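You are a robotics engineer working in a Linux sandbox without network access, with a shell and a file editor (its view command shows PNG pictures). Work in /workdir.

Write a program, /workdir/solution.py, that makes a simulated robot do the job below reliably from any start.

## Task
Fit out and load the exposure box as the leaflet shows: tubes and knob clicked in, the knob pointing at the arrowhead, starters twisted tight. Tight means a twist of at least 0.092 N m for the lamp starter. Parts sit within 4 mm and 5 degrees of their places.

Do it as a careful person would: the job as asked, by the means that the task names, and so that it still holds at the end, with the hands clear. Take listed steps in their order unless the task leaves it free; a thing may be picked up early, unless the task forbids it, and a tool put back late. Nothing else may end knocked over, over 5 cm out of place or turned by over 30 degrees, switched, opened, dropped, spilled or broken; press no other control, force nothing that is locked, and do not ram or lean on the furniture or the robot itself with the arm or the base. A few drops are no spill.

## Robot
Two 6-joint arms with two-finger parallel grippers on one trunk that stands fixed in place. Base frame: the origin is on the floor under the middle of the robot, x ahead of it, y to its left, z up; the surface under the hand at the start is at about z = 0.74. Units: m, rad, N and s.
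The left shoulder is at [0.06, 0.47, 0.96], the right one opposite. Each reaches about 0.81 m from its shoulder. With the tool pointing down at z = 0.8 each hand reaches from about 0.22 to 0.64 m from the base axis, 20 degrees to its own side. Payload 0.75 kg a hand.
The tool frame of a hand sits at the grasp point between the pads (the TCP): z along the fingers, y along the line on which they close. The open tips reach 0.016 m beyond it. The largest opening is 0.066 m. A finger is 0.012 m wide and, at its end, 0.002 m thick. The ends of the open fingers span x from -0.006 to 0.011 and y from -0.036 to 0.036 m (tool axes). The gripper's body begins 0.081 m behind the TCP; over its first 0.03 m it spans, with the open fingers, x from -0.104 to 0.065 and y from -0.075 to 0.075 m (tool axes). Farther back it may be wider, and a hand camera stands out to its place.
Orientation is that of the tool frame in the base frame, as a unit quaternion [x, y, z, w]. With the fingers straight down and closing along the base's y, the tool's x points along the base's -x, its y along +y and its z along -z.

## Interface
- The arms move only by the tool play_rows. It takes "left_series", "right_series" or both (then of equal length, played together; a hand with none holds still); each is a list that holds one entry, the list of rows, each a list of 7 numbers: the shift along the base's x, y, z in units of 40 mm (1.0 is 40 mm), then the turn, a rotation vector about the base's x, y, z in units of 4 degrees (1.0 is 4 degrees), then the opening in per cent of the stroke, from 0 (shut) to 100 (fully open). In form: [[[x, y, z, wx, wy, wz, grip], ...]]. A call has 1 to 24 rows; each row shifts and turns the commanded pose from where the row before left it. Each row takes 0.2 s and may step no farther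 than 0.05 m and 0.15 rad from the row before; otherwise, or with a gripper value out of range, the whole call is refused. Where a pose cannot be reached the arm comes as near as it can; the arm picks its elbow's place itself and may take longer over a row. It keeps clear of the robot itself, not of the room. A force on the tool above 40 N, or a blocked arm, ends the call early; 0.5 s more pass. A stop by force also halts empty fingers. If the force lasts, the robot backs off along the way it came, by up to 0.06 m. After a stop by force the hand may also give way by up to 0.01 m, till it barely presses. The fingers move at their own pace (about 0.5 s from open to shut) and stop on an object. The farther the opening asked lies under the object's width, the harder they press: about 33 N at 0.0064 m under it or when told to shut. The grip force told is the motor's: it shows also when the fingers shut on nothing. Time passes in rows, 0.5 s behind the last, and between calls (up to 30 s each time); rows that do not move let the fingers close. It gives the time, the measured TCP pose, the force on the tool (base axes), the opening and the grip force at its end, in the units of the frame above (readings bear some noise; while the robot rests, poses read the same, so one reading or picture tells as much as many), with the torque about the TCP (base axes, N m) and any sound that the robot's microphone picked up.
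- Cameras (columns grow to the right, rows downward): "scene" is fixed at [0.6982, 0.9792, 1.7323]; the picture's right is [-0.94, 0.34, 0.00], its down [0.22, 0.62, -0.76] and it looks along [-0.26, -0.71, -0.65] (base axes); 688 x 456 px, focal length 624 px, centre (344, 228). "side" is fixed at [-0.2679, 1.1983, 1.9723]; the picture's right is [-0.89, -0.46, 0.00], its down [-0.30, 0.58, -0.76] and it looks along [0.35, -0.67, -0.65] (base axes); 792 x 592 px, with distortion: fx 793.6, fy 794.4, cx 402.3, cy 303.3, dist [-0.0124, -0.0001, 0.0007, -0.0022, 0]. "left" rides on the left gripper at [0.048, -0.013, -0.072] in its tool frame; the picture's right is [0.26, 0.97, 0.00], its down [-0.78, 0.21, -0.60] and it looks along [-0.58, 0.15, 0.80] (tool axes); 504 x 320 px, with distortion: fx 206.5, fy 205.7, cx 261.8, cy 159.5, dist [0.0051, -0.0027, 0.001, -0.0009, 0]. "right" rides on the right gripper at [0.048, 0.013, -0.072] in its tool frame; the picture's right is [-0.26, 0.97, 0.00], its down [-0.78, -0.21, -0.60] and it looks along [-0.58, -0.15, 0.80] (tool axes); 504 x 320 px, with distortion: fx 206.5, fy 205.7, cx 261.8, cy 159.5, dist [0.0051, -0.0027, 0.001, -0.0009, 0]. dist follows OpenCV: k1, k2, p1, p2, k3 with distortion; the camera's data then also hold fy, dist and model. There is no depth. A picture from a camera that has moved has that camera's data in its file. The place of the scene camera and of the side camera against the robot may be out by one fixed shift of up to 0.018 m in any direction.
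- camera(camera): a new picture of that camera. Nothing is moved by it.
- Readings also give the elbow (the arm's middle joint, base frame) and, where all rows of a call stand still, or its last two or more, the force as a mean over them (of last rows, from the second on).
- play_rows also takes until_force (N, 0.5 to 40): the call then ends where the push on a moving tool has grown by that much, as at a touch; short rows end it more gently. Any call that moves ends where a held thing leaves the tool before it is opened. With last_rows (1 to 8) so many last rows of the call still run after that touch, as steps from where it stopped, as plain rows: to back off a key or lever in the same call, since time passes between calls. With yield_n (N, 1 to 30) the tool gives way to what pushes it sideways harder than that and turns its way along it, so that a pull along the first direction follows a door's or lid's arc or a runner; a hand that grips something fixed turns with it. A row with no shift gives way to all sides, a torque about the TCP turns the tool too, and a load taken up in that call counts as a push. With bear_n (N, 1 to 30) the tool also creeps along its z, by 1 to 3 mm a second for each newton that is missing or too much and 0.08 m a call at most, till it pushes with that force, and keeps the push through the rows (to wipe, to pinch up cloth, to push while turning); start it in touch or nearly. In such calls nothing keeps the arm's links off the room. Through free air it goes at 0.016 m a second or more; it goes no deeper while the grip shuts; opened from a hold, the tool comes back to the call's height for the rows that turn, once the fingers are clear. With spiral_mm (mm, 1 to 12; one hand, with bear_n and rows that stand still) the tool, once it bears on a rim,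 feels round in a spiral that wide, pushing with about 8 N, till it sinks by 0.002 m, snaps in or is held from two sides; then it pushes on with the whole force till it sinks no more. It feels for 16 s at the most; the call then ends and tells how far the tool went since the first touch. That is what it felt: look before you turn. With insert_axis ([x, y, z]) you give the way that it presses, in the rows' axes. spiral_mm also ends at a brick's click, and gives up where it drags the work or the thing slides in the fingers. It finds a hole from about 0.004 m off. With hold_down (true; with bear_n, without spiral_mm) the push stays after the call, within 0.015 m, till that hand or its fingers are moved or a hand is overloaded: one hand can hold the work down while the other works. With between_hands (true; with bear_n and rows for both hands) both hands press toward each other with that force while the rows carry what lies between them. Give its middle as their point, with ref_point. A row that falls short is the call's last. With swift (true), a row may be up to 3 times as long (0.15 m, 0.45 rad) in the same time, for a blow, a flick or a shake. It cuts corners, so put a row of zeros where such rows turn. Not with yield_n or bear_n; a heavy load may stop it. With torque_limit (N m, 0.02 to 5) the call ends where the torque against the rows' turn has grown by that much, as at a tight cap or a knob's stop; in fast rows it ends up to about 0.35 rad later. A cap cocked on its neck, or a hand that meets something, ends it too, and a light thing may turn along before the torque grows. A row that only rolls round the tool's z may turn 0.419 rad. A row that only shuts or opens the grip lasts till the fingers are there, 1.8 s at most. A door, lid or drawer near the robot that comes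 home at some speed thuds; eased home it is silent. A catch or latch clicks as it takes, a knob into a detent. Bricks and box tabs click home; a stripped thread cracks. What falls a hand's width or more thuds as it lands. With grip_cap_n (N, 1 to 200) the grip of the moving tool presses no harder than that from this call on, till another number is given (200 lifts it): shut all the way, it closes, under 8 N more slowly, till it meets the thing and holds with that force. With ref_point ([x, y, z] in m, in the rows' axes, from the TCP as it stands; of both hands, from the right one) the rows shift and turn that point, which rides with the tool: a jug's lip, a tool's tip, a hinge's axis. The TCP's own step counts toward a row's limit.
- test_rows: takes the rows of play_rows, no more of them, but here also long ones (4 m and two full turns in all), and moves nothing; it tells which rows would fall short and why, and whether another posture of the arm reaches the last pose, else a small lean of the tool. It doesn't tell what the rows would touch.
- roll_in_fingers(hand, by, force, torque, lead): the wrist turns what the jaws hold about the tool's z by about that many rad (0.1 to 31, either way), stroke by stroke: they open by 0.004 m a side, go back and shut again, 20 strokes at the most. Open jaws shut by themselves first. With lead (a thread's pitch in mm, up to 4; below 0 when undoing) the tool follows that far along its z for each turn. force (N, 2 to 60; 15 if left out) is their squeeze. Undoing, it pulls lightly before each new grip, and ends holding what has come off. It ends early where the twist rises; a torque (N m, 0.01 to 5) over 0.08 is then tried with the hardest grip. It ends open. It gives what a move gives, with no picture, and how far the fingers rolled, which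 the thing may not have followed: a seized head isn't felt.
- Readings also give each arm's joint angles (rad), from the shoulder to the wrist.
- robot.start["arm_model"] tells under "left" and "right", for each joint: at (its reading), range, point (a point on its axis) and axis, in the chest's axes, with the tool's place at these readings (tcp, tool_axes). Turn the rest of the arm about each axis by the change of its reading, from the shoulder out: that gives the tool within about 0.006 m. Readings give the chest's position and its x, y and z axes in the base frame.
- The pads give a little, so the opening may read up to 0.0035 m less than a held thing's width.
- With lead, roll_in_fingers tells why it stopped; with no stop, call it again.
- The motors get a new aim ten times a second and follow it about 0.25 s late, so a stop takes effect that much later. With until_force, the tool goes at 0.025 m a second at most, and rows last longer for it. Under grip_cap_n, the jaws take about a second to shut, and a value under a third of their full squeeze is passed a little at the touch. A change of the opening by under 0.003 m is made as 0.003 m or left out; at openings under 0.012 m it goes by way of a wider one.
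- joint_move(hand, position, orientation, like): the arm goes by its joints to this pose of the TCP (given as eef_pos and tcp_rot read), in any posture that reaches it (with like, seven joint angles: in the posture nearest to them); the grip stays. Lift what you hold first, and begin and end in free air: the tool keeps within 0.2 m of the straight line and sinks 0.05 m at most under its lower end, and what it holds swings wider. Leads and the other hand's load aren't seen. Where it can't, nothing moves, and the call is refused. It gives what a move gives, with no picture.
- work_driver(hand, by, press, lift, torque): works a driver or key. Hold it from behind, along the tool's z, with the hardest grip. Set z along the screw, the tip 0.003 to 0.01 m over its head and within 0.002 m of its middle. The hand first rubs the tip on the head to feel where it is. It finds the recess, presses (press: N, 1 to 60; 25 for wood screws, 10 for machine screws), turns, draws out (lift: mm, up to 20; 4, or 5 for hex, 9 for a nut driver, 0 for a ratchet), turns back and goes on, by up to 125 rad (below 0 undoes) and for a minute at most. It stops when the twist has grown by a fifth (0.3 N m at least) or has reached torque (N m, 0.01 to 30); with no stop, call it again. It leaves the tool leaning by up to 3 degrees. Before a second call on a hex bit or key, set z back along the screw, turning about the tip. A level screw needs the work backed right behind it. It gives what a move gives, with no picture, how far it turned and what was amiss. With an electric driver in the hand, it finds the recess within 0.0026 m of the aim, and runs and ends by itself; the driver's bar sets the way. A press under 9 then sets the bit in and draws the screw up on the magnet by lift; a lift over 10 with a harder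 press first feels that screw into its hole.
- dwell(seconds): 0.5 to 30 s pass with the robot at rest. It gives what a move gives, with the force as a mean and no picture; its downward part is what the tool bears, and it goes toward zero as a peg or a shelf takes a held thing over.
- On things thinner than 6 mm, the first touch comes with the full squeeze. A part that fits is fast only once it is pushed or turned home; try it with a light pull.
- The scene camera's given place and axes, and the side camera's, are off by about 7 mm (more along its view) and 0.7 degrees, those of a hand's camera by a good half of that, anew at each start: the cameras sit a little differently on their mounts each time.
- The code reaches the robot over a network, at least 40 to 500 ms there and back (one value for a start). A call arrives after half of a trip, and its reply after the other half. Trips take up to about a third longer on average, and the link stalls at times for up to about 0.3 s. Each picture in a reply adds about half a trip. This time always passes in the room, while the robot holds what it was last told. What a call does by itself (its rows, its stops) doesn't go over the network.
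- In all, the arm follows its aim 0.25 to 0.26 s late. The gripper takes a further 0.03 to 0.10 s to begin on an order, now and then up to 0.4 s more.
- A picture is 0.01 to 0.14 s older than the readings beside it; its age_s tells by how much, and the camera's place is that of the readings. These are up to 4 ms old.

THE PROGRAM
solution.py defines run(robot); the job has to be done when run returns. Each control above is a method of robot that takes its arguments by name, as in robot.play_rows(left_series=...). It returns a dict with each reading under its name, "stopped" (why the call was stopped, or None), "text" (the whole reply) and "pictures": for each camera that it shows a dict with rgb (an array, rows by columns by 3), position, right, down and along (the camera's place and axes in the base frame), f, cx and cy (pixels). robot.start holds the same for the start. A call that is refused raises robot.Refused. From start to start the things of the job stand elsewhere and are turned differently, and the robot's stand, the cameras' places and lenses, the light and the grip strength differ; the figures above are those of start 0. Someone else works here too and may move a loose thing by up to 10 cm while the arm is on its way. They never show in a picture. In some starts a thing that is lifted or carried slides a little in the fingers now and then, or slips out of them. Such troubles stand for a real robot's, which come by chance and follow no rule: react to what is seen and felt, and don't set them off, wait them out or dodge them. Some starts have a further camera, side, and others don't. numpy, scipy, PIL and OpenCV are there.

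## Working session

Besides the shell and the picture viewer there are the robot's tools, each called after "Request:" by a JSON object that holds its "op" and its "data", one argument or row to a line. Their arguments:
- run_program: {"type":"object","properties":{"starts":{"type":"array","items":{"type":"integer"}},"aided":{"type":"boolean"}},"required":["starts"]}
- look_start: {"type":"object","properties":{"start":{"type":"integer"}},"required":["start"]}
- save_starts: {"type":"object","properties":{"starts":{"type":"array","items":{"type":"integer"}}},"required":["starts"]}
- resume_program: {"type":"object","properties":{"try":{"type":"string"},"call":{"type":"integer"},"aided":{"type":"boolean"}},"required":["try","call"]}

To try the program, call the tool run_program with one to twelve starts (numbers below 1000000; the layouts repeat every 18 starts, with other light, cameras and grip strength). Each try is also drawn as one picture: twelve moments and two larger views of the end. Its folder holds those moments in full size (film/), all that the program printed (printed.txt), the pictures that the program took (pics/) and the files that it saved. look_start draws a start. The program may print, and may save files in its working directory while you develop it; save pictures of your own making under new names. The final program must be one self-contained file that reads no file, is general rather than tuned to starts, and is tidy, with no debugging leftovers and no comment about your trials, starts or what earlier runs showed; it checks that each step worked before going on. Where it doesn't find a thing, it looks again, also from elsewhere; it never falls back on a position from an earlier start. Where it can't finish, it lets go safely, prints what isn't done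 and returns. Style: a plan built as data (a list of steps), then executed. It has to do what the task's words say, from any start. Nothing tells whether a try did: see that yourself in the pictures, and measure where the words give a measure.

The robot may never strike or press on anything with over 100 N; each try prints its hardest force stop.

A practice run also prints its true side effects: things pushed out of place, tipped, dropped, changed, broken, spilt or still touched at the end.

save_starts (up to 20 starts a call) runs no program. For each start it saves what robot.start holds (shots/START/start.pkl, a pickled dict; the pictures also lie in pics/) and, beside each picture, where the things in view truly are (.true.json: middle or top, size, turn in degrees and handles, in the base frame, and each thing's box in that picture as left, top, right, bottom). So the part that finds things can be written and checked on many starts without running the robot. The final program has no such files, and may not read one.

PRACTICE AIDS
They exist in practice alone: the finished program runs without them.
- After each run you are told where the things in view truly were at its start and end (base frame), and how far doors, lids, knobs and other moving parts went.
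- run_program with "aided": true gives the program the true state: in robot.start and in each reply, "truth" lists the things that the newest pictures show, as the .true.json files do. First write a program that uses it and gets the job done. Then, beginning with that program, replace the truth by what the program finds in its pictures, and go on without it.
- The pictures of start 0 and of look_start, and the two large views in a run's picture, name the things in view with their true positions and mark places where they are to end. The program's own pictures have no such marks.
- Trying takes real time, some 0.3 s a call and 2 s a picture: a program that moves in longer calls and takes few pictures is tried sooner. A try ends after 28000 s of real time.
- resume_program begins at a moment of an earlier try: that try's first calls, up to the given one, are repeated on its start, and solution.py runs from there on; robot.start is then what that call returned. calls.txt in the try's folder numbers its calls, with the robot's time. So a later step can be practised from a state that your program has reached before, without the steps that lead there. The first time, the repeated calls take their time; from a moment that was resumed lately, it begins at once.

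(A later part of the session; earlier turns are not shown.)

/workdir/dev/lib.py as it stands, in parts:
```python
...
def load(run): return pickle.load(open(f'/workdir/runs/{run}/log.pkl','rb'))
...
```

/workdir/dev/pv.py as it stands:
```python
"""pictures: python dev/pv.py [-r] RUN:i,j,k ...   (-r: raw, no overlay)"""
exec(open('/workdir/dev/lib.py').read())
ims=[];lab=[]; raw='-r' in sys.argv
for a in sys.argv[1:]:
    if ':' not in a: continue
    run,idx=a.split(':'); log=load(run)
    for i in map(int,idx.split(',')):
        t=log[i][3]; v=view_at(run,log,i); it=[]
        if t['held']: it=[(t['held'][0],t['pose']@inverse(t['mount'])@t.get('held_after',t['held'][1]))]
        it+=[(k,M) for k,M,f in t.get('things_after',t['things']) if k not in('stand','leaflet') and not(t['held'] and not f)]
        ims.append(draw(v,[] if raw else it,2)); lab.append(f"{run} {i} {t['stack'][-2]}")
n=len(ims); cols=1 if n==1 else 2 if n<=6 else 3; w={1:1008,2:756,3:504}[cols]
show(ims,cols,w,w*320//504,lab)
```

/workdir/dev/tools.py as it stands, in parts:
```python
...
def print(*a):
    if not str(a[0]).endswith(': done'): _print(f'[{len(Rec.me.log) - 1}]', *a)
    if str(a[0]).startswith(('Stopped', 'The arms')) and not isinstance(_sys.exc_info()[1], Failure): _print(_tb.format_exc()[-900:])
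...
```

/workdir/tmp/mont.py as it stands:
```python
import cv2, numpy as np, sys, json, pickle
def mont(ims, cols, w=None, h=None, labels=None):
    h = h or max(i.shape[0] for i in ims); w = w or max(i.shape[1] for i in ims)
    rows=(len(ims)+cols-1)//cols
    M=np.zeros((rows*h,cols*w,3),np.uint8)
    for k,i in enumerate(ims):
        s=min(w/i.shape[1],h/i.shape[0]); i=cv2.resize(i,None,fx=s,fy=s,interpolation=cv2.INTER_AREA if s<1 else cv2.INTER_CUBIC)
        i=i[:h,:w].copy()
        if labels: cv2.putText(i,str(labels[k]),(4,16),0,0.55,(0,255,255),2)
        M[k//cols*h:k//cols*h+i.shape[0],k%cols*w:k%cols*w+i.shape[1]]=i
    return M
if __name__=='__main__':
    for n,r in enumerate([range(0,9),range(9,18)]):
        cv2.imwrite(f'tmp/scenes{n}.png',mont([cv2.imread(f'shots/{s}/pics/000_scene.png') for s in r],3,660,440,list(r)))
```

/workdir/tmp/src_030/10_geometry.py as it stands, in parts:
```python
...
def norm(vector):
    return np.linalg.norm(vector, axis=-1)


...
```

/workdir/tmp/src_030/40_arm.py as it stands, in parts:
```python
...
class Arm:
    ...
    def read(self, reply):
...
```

Request:
{"op": "run_program", "data": {
  "starts": [211,212,213,214,215,216],
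  "aided": true
}}

```text
start 211: the program ran to its end; ended at 1193 s after 616 calls; force stops 0; side effects: none; picture: runs/031_start211/film.png
truly, at the start (base frame, m): framed glass middle [0.651, 0.489, 0.749], turned 70.0 degrees; pink coated screen middle [0.426, 0.483, 0.754], turned -103.0 degrees; pressure pad middle [0.287, -0.179, 0.765], turned 83.0 degrees; red ring weight middle [0.274, -0.045, 0.75], turned 55.0 degrees; red ring weight middle [0.27, -0.313, 0.75], turned -101.0 degrees; lamp tube middle [0.498, -0.2, 0.753], turned -90.0 degrees; lamp starter middle [0.428, -0.106, 0.75], turned 155.0 degrees; lamp tube middle [0.534, -0.2, 0.753], turned -90.0 degrees; lamp starter middle [0.418, -0.188, 0.75], turned -179.0 degrees; lamp tube middle [0.631, -0.243, 0.748], turned 75.0 degrees; lamp starter middle [0.398, -0.251, 0.75], turned 135.0 degrees; timer knob middle [0.339, -0.316, 0.748], turned 22.0 degrees; exposure box middle [0.435, 0.101, 0.767], turned -90.0 degrees; tube rest middle [0.535, -0.2, 0.746], turned -90.0 degrees; exposure leaflet middle [0.731, 0.075, 0.873], turned -81.0 degrees
truly, at the end (base frame, m): framed glass middle [0.435, 0.151, 0.795], turned -90.0 degrees; pink coated screen middle [0.435, 0.151, 0.805], turned 90.0 degrees; pressure pad middle [0.435, 0.15, 0.818], turned 90.0 degrees; red ring weight middle [0.435, 0.109, 0.824], turned 49.0 degrees; red ring weight middle [0.436, 0.192, 0.824], turned -73.0 degrees; lamp tube middle [0.477, 0.15, 0.762], turned 90.0 degrees; lamp starter middle [0.49, 0.008, 0.78], turned 23.0 degrees; lamp tube middle [0.435, 0.15, 0.762], turned -90.0 degrees; lamp starter middle [0.445, 0.008, 0.78], turned 179.0 degrees; lamp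 tube middle [0.393, 0.15, 0.762], turned -90.0 degrees; lamp starter middle [0.4, 0.008, 0.78], turned 161.0 degrees; timer knob middle [0.377, -0.033, 0.783], turned -90.0 degrees
[81] tube 1, attempt 1: the fingers did not shut on the tube
time 1192.8 cpu 78 calls 617

start 212: the program ran to its end; ended at 945 s after 542 calls; force stops 0; side effects: none; picture: runs/031_start212/film.png
truly, at the start (base frame, m): framed glass middle [0.602, 0.465, 0.749], turned -112.0 degrees; pink coated screen middle [0.399, 0.359, 0.754], turned -84.0 degrees; pressure pad middle [0.376, -0.213, 0.765], turned -84.0 degrees; red ring weight middle [0.304, -0.359, 0.75], turned -121.0 degrees; red ring weight middle [0.55, -0.378, 0.75], turned 98.0 degrees; lamp tube middle [0.544, -0.265, 0.753], turned -94.0 degrees; lamp starter middle [0.518, -0.151, 0.75], turned -7.0 degrees; lamp tube middle [0.58, -0.268, 0.753], turned -94.0 degrees; lamp starter middle [0.597, -0.167, 0.75], turned -17.0 degrees; lamp tube middle [0.616, -0.271, 0.753], turned -94.0 degrees; lamp starter middle [0.495, -0.247, 0.758], turned -71.0 degrees; timer knob middle [0.482, -0.412, 0.748], turned 150.0 degrees; exposure box middle [0.485, 0.051, 0.767], turned -90.0 degrees; tube rest middle [0.581, -0.268, 0.746], turned -94.0 degrees
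truly, at the end (base frame, m): framed glass middle [0.485, 0.099, 0.795], turned -90.0 degrees; pink coated screen middle [0.486, 0.099, 0.805], turned -90.0 degrees; pressure pad middle [0.485, 0.099, 0.818], turned -91.0 degrees; red ring weight middle [0.486, 0.141, 0.824], turned -83.0 degrees; red ring weight middle [0.485, 0.057, 0.824], turned -51.0 degrees; lamp tube middle [0.527, 0.099, 0.762], turned -90.0 degrees; lamp starter middle [0.539, -0.043, 0.78], turned -21.0 degrees; lamp tube middle [0.485, 0.1, 0.762], turned -90.0 degrees; lamp starter middle [0.494, -0.042, 0.78], turned 164.0 degrees; lamp tube middle [0.443, 0.1, 0.762], turned -90.0 degrees; lamp starter middle [0.449, -0.042, 0.78], turned -143.0 degrees; timer knob middle [0.426, -0.083, 0.783], turned -91.0 degrees
time 945.4 cpu 70 calls 543

start 213: the program ran to its end; ended at 1075 s after 567 calls; force stops 1, the hardest at 40 N; side effects: none; picture: runs/031_start213/film.png
truly, at the start (base frame, m): framed glass middle [0.583, 0.472, 0.749], turned -60.0 degrees; pink coated screen middle [0.338, 0.439, 0.754], turned -13.0 degrees; pressure pad middle [0.295, -0.162, 0.765], turned -93.0 degrees; red ring weight middle [0.289, -0.318, 0.75], turned -15.0 degrees; red ring weight middle [0.652, -0.235, 0.75], turned 81.0 degrees; lamp tube middle [0.478, -0.233, 0.753], turned -58.0 degrees; lamp starter middle [0.395, -0.098, 0.75], turned -149.0 degrees; lamp tube middle [0.509, -0.214, 0.753], turned -58.0 degrees; lamp starter middle [0.373, -0.168, 0.75], turned -96.0 degrees; lamp tube middle [0.539, -0.195, 0.753], turned -58.0 degrees; lamp starter middle [0.388, -0.306, 0.75], turned -132.0 degrees; timer knob middle [0.415, -0.377, 0.748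], turned -19.0 degrees; tube rest middle [0.509, -0.214, 0.746], turned -58.0 degrees; exposure box middle [0.435, 0.101, 0.767], turned -90.0 degrees; exposure leaflet middle [0.683, 0.109, 0.873], turned -96.0 degrees
truly, at the end (base frame, m): framed glass middle [0.435, 0.15, 0.795], turned -90.0 degrees; pink coated screen middle [0.434, 0.149, 0.805], turned -90.0 degrees; pressure pad middle [0.434, 0.151, 0.818], turned -90.0 degrees; red ring weight middle [0.435, 0.108, 0.824], turned 23.0 degrees; red ring weight middle [0.434, 0.193, 0.824], turned 176.0 degrees; lamp tube middle [0.393, 0.15, 0.762], turned 90.0 degrees; lamp starter middle [0.489, 0.007, 0.78], turned 46.0 degrees; lamp tube middle [0.435, 0.15, 0.762], turned 90.0 degrees; lamp starter middle [0.444, 0.007, 0.78], turned -157.0 degrees; lamp tube middle [0.477, 0.149, 0.762], turned 90.0 degrees; lamp starter middle [0.399, 0.008, 0.78], turned 76.0 degrees; timer knob middle [0.376, -0.033, 0.783], turned -90.0 degrees; tube rest middle [0.502, -0.218, 0.746], turned -59.0 degrees
time 1074.6 cpu 74 calls 568

start 214: the program ran to its end; ended at 953 s after 568 calls; force stops 0; side effects: none; picture: runs/031_start214/film.png
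truly, at the start (base frame, m): framed glass middle [0.503, 0.417, 0.749], turned -89.0 degrees; pink coated screen middle [0.285, 0.464, 0.754], turned -71.0 degrees; pressure pad middle [0.23, -0.065, 0.765], turned -91.0 degrees; red ring weight middle [0.245, -0.376, 0.75], turned -172.0 degrees; red ring weight middle [0.36, -0.401, 0.75], turned 65.0 degrees; lamp tube middle [0.448, -0.2, 0.753], turned -90.0 degrees; lamp starter middle [0.359, -0.111, 0.75], turned -34.0 degrees; lamp tube middle [0.484, -0.2, 0.753], turned -90.0 degrees; lamp starter middle [0.326, -0.188, 0.75], turned -25.0 degrees; lamp tube middle [0.656, -0.164, 0.748], turned 89.0 degrees; lamp starter middle [0.288, -0.246, 0.75], turned 10.0 degrees; timer knob middle [0.32, -0.335, 0.748], turned -42.0 degrees; exposure box middle [0.385, 0.101, 0.767], turned -90.0 degrees; tube rest middle [0.485, -0.2, 0.746], turned -90.0 degrees; exposure leaflet middle [0.705, 0.23, 0.873], turned -89.0 degrees
truly, at the end (base frame, m): framed glass middle [0.384, 0.149, 0.795], turned -90.0 degrees; pink coated screen middle [0.384, 0.149, 0.805], turned -90.0 degrees; pressure pad middle [0.385, 0.15, 0.818], turned 90.0 degrees; red ring weight middle [0.385, 0.192, 0.824], turned 93.0 degrees; red ring weight middle [0.385, 0.109, 0.824], turned -87.0 degrees; lamp tube middle [0.427, 0.149, 0.762], turned -90.0 degrees; lamp starter middle [0.439, 0.007, 0.78], turned 79.0 degrees; lamp tube middle [0.385, 0.15, 0.762], turned -90.0 degrees; lamp starter middle [0.394, 0.008, 0.78], turned -19.0 degrees; lamp tube middle [0.343, 0.15, 0.762], turned 90.0 degrees; lamp starter middle [0.349, 0.008, 0.78], turned 59.0 degrees; timer knob middle [0.326, -0.033, 0.783], turned -90.0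 degrees; tube rest middle [0.483, -0.201, 0.746], turned -89.0 degrees
[428] weight 1, attempt 1: the fingers met something at the weight
[523] centring, attempt 1: the pad or the screen was 3.0 mm off
[553] centring, attempt 2: the pad or the screen was 3.9 mm off
time 953.0 cpu 78 calls 569

start 215: the program ran to its end; ended at 962 s after 481 calls; force stops 0; side effects: none; picture: runs/031_start215/film.png
truly, at the start (base frame, m): framed glass middle [0.521, 0.287, 0.749], turned 84.0 degrees; pink coated screen middle [0.306, 0.414, 0.754], turned -8.0 degrees; pressure pad middle [0.238, -0.312, 0.765], turned -88.0 degrees; red ring weight middle [0.464, -0.545, 0.75], turned -51.0 degrees; red ring weight middle [0.312, -0.505, 0.75], turned 82.0 degrees; lamp tube middle [0.448, -0.35, 0.753], turned -90.0 degrees; lamp starter middle [0.457, -0.233, 0.75], turned 91.0 degrees; lamp tube middle [0.614, -0.364, 0.748], turned -61.0 degrees; lamp starter middle [0.326, -0.298, 0.75], turned 159.0 degrees; lamp tube middle [0.52, -0.35, 0.753], turned -90.0 degrees; lamp starter middle [0.336, -0.364, 0.758], turned -115.0 degrees; timer knob middle [0.298, -0.431, 0.748], turned 159.0 degrees; exposure box middle [0.385, -0.049, 0.767], turned -90.0 degrees; tube rest middle [0.485, -0.35, 0.746], turned -90.0 degrees; exposure leaflet middle [0.687, -0.064, 0.873], turned -96.0 degrees
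truly, at the end (base frame, m): framed glass middle [0.385, -0.001, 0.795], turned -90.0 degrees; pink coated screen middle [0.386, 0.002, 0.805], turned -89.0 degrees; pressure pad middle [0.387, 0.001, 0.818], turned -90.0 degrees; red ring weight middle [0.387, -0.04, 0.824], turned 22.0 degrees; red ring weight middle [0.387, 0.044, 0.824], turned 12.0 degrees; lamp tube middle [0.427, 0.0, 0.762], turned -90.0 degrees; lamp starter middle [0.44, -0.142, 0.78], turned -176.0 degrees; lamp tube middle [0.343, 0.0, 0.762], turned -90.0 degrees; lamp starter middle [0.395, -0.142, 0.78], turned -138.0 degrees; lamp tube middle [0.385, 0.0, 0.762], turned -90.0 degrees; lamp starter middle [0.35, -0.142, 0.78], turned -179.0 degrees; timer knob middle [0.327, -0.183, 0.783], turned -91.0 degrees; tube rest middle [0.481, -0.35, 0.746], turned -90.0 degrees
time 962.2 cpu 65 calls 482

start 216: the program ran to its end; ended at 973 s after 487 calls; force stops 0; side effects: none; picture: runs/031_start216/film.png
truly, at the start (base frame, m): framed glass middle [0.557, 0.316, 0.749], turned -170.0 degrees; pink coated screen middle [0.288, 0.374, 0.754], turned 105.0 degrees; pressure pad middle [0.236, -0.295, 0.765], turned -94.0 degrees; red ring weight middle [0.486, -0.538, 0.75], turned -110.0 degrees; red ring weight middle [0.26, -0.443, 0.75], turned -105.0 degrees; lamp tube middle [0.445, -0.353, 0.753], turned -111.0 degrees; lamp starter middle [0.312, -0.279, 0.75], turned 87.0 degrees; lamp tube middle [0.478, -0.366, 0.753], turned -111.0 degrees; lamp starter middle [0.353, -0.256, 0.758], turned -60.0 degrees; lamp tube middle [0.61, -0.427, 0.748], turned 88.0 degrees; lamp starter middle [0.374, -0.394, 0.75], turned -162.0 degrees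; timer knob middle [0.355, -0.517, 0.748], turned 97.0 degrees; tube rest middle [0.479, -0.366, 0.746], turned -111.0 degrees; exposure box middle [0.385, -0.049, 0.767], turned -90.0 degrees; exposure leaflet middle [0.631, -0.058, 0.873], turned -92.0 degrees
truly, at the end (base frame, m): framed glass middle [0.384, -0.001, 0.795], turned -90.0 degrees; pink coated screen middle [0.386, -0.002, 0.805], turned -90.0 degrees; pressure pad middle [0.387, -0.001, 0.818], turned -90.0 degrees; red ring weight middle [0.387, -0.043, 0.824], turned -35.0 degrees; red ring weight middle [0.387, 0.041, 0.824], turned 159.0 degrees; lamp tube middle [0.427, 0.0, 0.762], turned -90.0 degrees; lamp starter middle [0.395, -0.142, 0.78], turned -157.0 degrees; lamp tube middle [0.385, 0.0, 0.762], turned -90.0 degrees; lamp starter middle [0.44, -0.142, 0.78], turned -149.0 degrees; lamp tube middle [0.343, 0.0, 0.762], turned 90.0 degrees; lamp starter middle [0.35, -0.142, 0.78], turned -137.0 degrees; timer knob middle [0.327, -0.183, 0.783], turned -90.0 degrees; tube rest middle [0.477, -0.365, 0.746], turned -111.0 degrees
[471] centring, attempt 1: the pad or the screen was 2.6 mm off
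time 973.2 cpu 63 calls 488
```

```bash
cd /workdir && python dev/tr.py 031_start213 | cut -c1-100 | grep -i stop;  python dev/tr.py 031_start213 | grep -o '\[[0-9]*\] STOP.\{40\}'; cat > tmp/t121.py <<'E'
exec(open('/workdir/dev/lib.py').read())
for run in sys.argv[1:]:
    log=load(run); last=None
    for i,(n,kw,r,t) in enumerate(log):
        for x in r.get('truth',[]):
            if 'rest' in x['name']:
                c=np.array(x['centre'])*1000
                if last is None: print(run,x)
                elif norm(c-last)>0.5: print(run,i,t['step'],'>'.join(t['stack'][-5:]),(c-last).round(),x['yaw'])
                last=c
E
python tmp/t121.py 031_start213 031_start215 031_start211 031_start214 | cut -c1-330; python dev/tr.py 031_start211 75 84 | cut -c1-200;  python dev/tr.py 031_start214 420 436 | cut -c1-200
```

```text
[216] STOP stopped in row 5 (right hand): the forc
031_start213 {'name': 'tube rest', 'centre': [0.509, -0.214, 0.746], 'size': [0.1, 0.103, 0.012], 'yaw': -58.0, 'tilt': 0, 'foot_top_z': [0.74, 0.752]}
031_start213 79 tube 1 put_in>fetch>close_on>grip>command [-3. -2.  0.] -58.0
031_start213 116 tube 2 fetch>lift_out>glide>drive>command [-1. -1.  0.] -59.0
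031_start213 152 tube 3 put_in>fetch>close_on>grip>command [-3. -1.  0.] -59.0
031_start215 {'name': 'tube rest', 'centre': [0.485, -0.35, 0.746], 'size': [0.1, 0.103, 0.012], 'yaw': -90.0, 'tilt': 0, 'foot_top_z': [0.74, 0.752]}
031_start215 84 tube 1 put_in>fetch>close_on>grip>command [-2.  0.  0.] -90.0
031_start215 85 tube 1 fetch>lift_out>glide>drive>command [-1.  0.  0.] -90.0
031_start215 104 tube 2 fetch>lift_out>glide>drive>command [-1.  0.  0.] -90.0
031_start211 {'name': 'tube rest', 'centre': [0.535, -0.2, 0.746], 'size': [0.1, 0.103, 0.012], 'yaw': -90.0, 'tilt': 0, 'foot_top_z': [0.74, 0.752]}
031_start211 81 tube 1 put_in>fetch>close_on>grip>command [3. 0. 6.] -90.0
031_start211 82 tube 1 persist>persist>clear_hands>grip>command [ 2.  0. -6.] -90.0
031_start211 83 tube 1 persist>clear_hands>glide>drive>command [-1.  0.  0.] -90.0
031_start211 131 tube 2 put_in>fetch>close_on>grip>command [1. 0. 0.] -90.0
031_start211 132 tube 2 fetch>lift_out>glide>drive>command [-1.  0.  0.] -90.0
031_start214 {'name': 'tube rest', 'centre': [0.485, -0.2, 0.746], 'size': [0.1, 0.103, 0.012], 'yaw': -90.0, 'tilt': 0, 'foot_top_z': [0.74, 0.752]}
031_start214 80 tube 1 put_in>fetch>close_on>grip>command [-2.  0.  0.] -90.0
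031_start214 81 tube 1 fetch>lift_out>glide>drive>command [-1.  0.  0.] -90.0
031_start214 118 tube 2 put_in>fetch>close_on>grip>command [3. 0. 0.] -90.0
031_start214 119 tube 2 fetch>lift_out>glide>drive>command [-2. -1.  0.] -89.0
75 r hover>travel (500.5,-203.3,74.1) err(-0.4,-0.8,1.6)
76 r fetch>hover
77 r close_on>glide (501.0,-199.5,45.9) err(1.4,1.7,-0.6) F(-10,-6,4) g28.0
78 r settle>nudge (501.1,-200.4,45.8) err(1.4,0.8,0.1) F(6,4,-3) g28.0
79 r settle>nudge (499.4,-201.7,45.0) err(-0.3,-0.5,-0.5) F(4,2,-3) g28.0
80 r close_on>glide (499.3,-201.2,22.6) err(-0.3,0.1,0.1) F(2,2,4) g28.1
81 r fetch>close_on>grip (499.6,-200.9,22.6) F(-2,-1,10) g20.2 SETBACK the fingers did not shut on the tube
82 r clear_hands>grip (498.8,-201.5,21.0) F(0,1,4) g30.1
83 r clear_hands>glide (497.7,-201.6,59.1) err(-1.1,-0.1,-1.9) F(0,-1,-7) g30.1
84 r look>travel (401.8,53.6,237.7) err(-0.1,-2.5,7.5)
420 r hover>travel (247.5,-381.6,70.2) err(5.4,-1.4,0.2) right hand out of reach, approached as far as the arm can: row 5 (row 5: the arm would mee
421 r fetch>hover
422 r close_on>glide (247.8,-381.4,70.2) err(5.5,-2.1,25.2) F(1,1,5) g60.1 right hand out of reach, approached as far as the arm can: row 1 (row 1: the arm would mee
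423 r settle>glide (247.8,-381.4,70.2) err(5.5,-2.1,25.2) F(1,-1,5) g60.1 right hand out of reach, approached as far as the arm can: row 1 (row 1: the arm would mee
424 r settle>glide (247.0,-381.8,69.9) err(4.7,-2.5,-0.3) F(1,-1,5) g60.1 right hand out of reach, approached as far as the arm can: row 1 (row 1: the arm would mee
425 r settle>glide (242.1,-376.9,71.0) err(-0.2,2.4,0.8) F(-5,-4,0) g60.1
426 r settle>glide (242.4,-377.8,71.5) err(0.1,1.4,0.5) F(7,5,-5) g60.1
427 r settle>nudge (243.3,-378.8,71.9) err(0.9,0.4,0.4) F(1,0,-4) g60.1
428 r close_on>glide (242.9,-379.0,70.1) err(0.6,0.3,49.0) F(-2,-1,5) g60.1 right hand out of reach, approached as far as the arm can: row 1 (row 1: the arm would mee SETBACK the fingers met something
429 r clear_hands>grip (243.5,-378.7,69.1) F(2,0,6) g66.0
430 r clear_hands>glide (246.4,-376.7,109.5) err(2.9,2.0,0.4) F(0,1,-10) g66.0
431 r look>travel (352.5,42.3,246.5) err(-0.4,1.0,6.9)
432 r take_stock>look box 390.3 96.7
433 r look>travel (229.4,-359.6,159.6) err(1.8,0.5,-3.0)
434 r take_stock>look leg ('right', 2, 44, 12, ([ 246., -378.,    0.]), ([ 320., -100.,   -0.]), False)
435 r hover>travel (249.4,-379.1,66.0) err(-1.0,-1.6,-3.2)
436 r fetch>hover
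```

```bash
cd /workdir && python - <<'E'
exec(open('/workdir/dev/lib.py').read())
log=load('031_start214'); print([l for l in log[428][2]['text'].split('\n') if 'reach' in l], log[428][3]['joints'])
E
python dev/pv.py -r 031_start211:76,87,126,162 031_start213:149 030_start204:76; python dev/tr.py 031_start213 208 219 | cut -c1-220
```

```text
["right hand out of reach, approached as far as the arm can: row 1 (row 1: the arm would meet the robot's body; short by 0.006 m and 0.0 rad)"] [ 0.49 -0.05  2.63 -0.03  0.54 -2.81]
208 r settle>nudge (481.1,-516.8,46.0) err(0.3,0.9,0.9) F(-4,2,0) g32.3
209 r close_on>glide (479.3,-516.8,19.2) err(-1.5,0.7,-1.4) F(-14,6,7) g33.0
210 r fetch>close_on>grip (480.3,-517.6,19.2) F(-12,6,6) g19.4
211 r lift_out>glide (481.2,-518.1,42.0) err(1.0,-0.5,-2.2) F(11,-4,-7) g19.4 held(481.0,-502.4,33.4) true(481.4,-506.4,35.0) 90
213 r set_down>travel (418.8,-545.8,65.7) err(3.1,11.5,2.0)
214 r fetch>set_down>look_in_hand inhand(-2.0,0.0,-0.4)(0.0,-0.6,0.0) est-true(0.3,1.6,-4.0) tilt2.0
215 r set_down>glide (416.4,-547.3,47.4) err(-0.1,8.7,4.5) F(-3,28,17) g19.4 held(419.7,-541.1,30.6) true(419.4,-542.3,34.0) 1
216 r set_down>glide (418.3,-547.1,39.0) err(1.8,8.8,6.2) F(1,2,-1) g19.4 held(421.5,-540.8,22.2) true(421.3,-543.3,25.0) 2 STOP stopped in row 5 (right hand): the force on the tool passed 
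217 r relax>glide (418.0,-547.3,38.8) err(-0.3,-0.2,-0.1) F(-2,4,-5) g19.4 held(421.2,-541.0,22.1) true(421.3,-543.3,25.0) 2
218 r set_down>let_go>grip (418.0,-547.3,38.8) F(2,0,-6) g34.3 held(421.2,-541.0,22.1) true(418.3,-543.3,18.0) 0
219 r let_go>glide (418.9,-546.8,90.8) err(1.0,0.6,2.0) F(9,-1,-10) g34.3 leg ('right', 2, 21, 12, ([ 421., -541.,   18.]), ([490.,  10.,  40.]), True)Traceback (most recent call last):
  File "/workdir/dev/pv.py", line 8, in <module>
    t=log[i][3]; v=view_at(run,log,i); it=[]
                   ~~~~~~~^^^^^^^^^^^
  File "<string>", line 85, in view_at
  File "<string>", line 17, in picture
KeyError: 'left'
```

View /workdir/tmp/a.png

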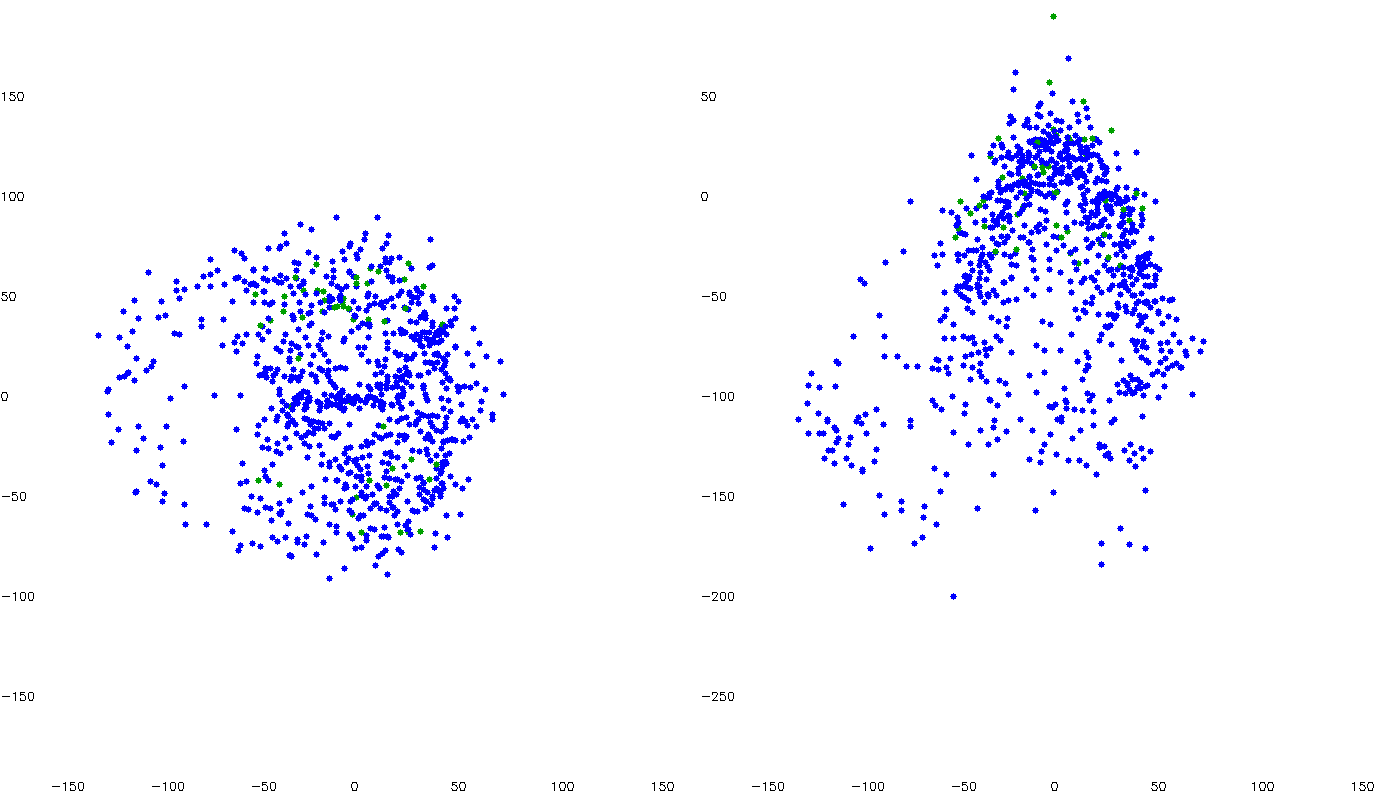

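```bash
cd /workdir && cat dev/pv.py; python - <<'E'
exec(open('/workdir/dev/lib.py').read())
for run in '031_start211','031_start213','030_start204':
    log=load(run); print(run,[(i,t['stack'][-3:-1]) for i,(n,kw,r,t) in enumerate(log) if n=='camera' and 74<i<170 and t['side']=='right'])
E
python dev/pv.py -r 031_start211:76,87 030_start204:76,89
```

```text
"""pictures: python dev/pv.py [-r] RUN:i,j,k ...   (-r: raw, no overlay)"""
exec(open('/workdir/dev/lib.py').read())
ims=[];lab=[]; raw='-r' in sys.argv
for a in sys.argv[1:]:
    if ':' not in a: continue
    run,idx=a.split(':'); log=load(run)
    for i in map(int,idx.split(',')):
        t=log[i][3]; v=view_at(run,log,i); it=[]
        if t['held']: it=[(t['held'][0],t['pose']@inverse(t['mount'])@t.get('held_after',t['held'][1]))]
        it+=[(k,M) for k,M,f in t.get('things_after',t['things']) if k not in('stand','leaflet') and not(t['held'] and not f)]
        ims.append(draw(v,[] if raw else it,2)); lab.append(f"{run} {i} {t['stack'][-2]}")
n=len(ims); cols=1 if n==1 else 2 if n<=6 else 3; w={1:1008,2:756,3:504}[cols]
show(ims,cols,w,w*320//504,lab)
031_start211 [(76, ['fetch', 'hover']), (85, ['take_stock', 'look']), (87, ['take_stock', 'look']), (90, ['fetch', 'hover']), (98, ['set_down', 'look_in_hand']), (128, ['fetch', 'hover']), (134, ['set_down', 'look_in_hand'])]
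031_start213 [(76, ['fetch', 'hover']), (83, ['set_down', 'look_in_hand']), (112, ['fetch', 'hover']), (119, ['set_down', 'look_in_hand']), (148, ['fetch', 'hover']), (156, ['set_down', 'look_in_hand'])]
030_start204 [(76, ['fetch', 'hover']), (84, ['take_stock', 'look']), (86, ['take_stock', 'look']), (89, ['fetch', 'hover']), (98, ['take_stock', 'look']), (100, ['take_stock', 'look']), (103, ['fetch', 'hover']), (109, ['set_down', 'look_in_hand']), (140, ['fetch', 'hover']), (146, ['set_down', 'look_in_hand'])]
```

View /workdir/tmp/a.png

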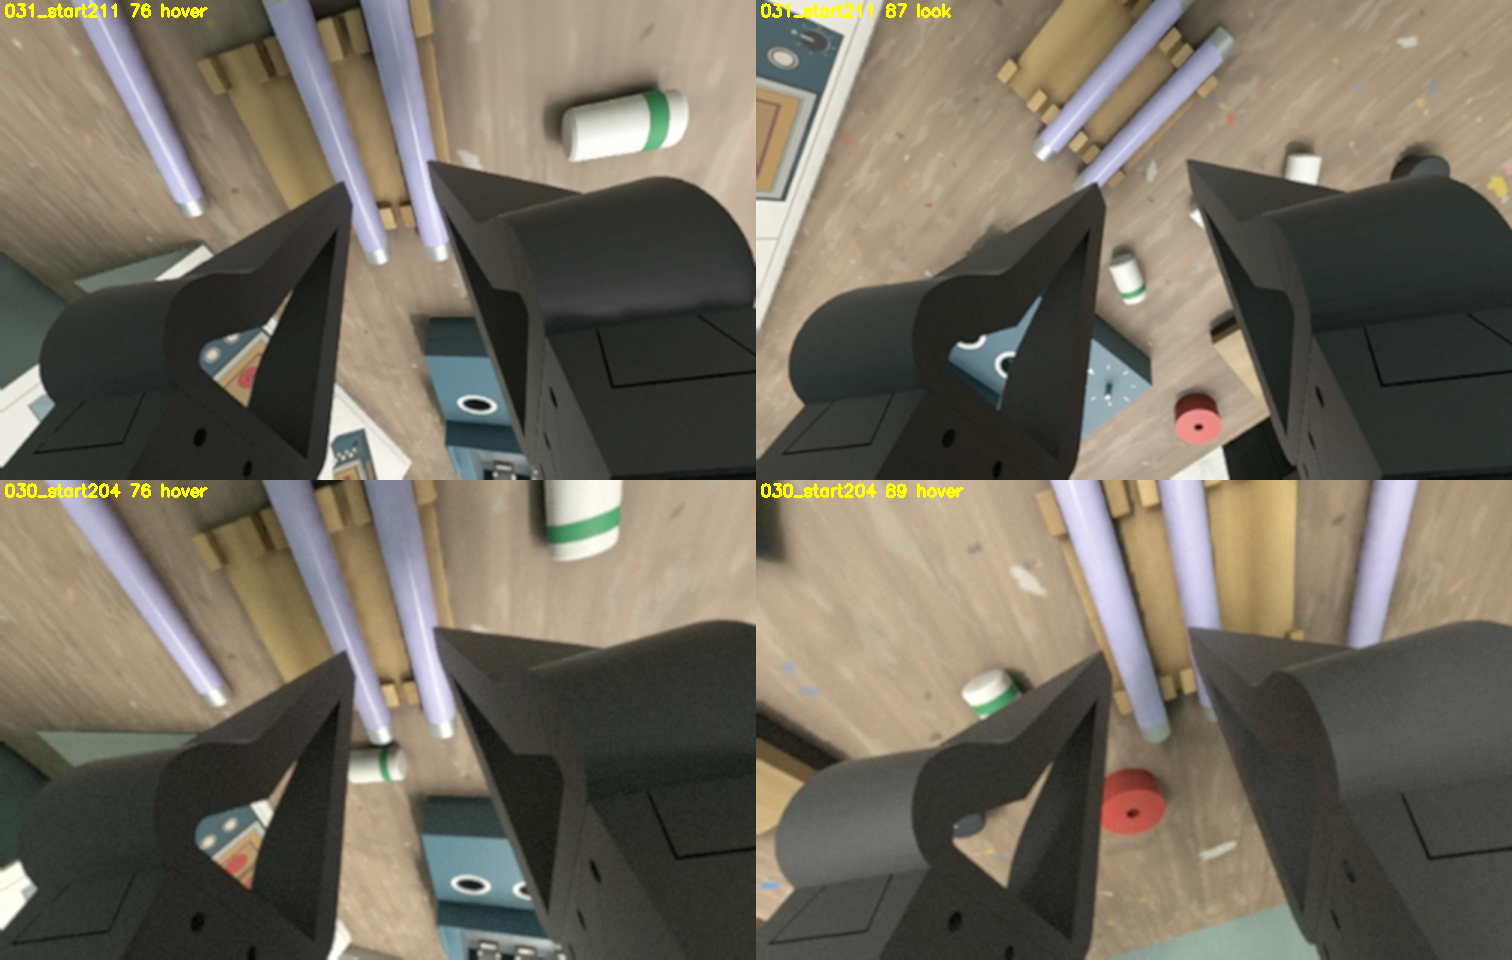

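```bash
cd /workdir; ls; wc -l src/*
```

```text
build.sh
dev
pics
runs
shots
solution.py
src
start0
tmp
   138 src/10_geometry.py
   196 src/20_shapes.py
   282 src/30_vision.py
   175 src/40_arm.py
   320 src/50_room.py
   121 src/60_motion.py
   169 src/65_survey.py
   146 src/70_planning.py
   157 src/80_handling.py
   246 src/85_fitting.py
    15 src/88_plan.py
    27 src/90_main.py
  1992 total
```

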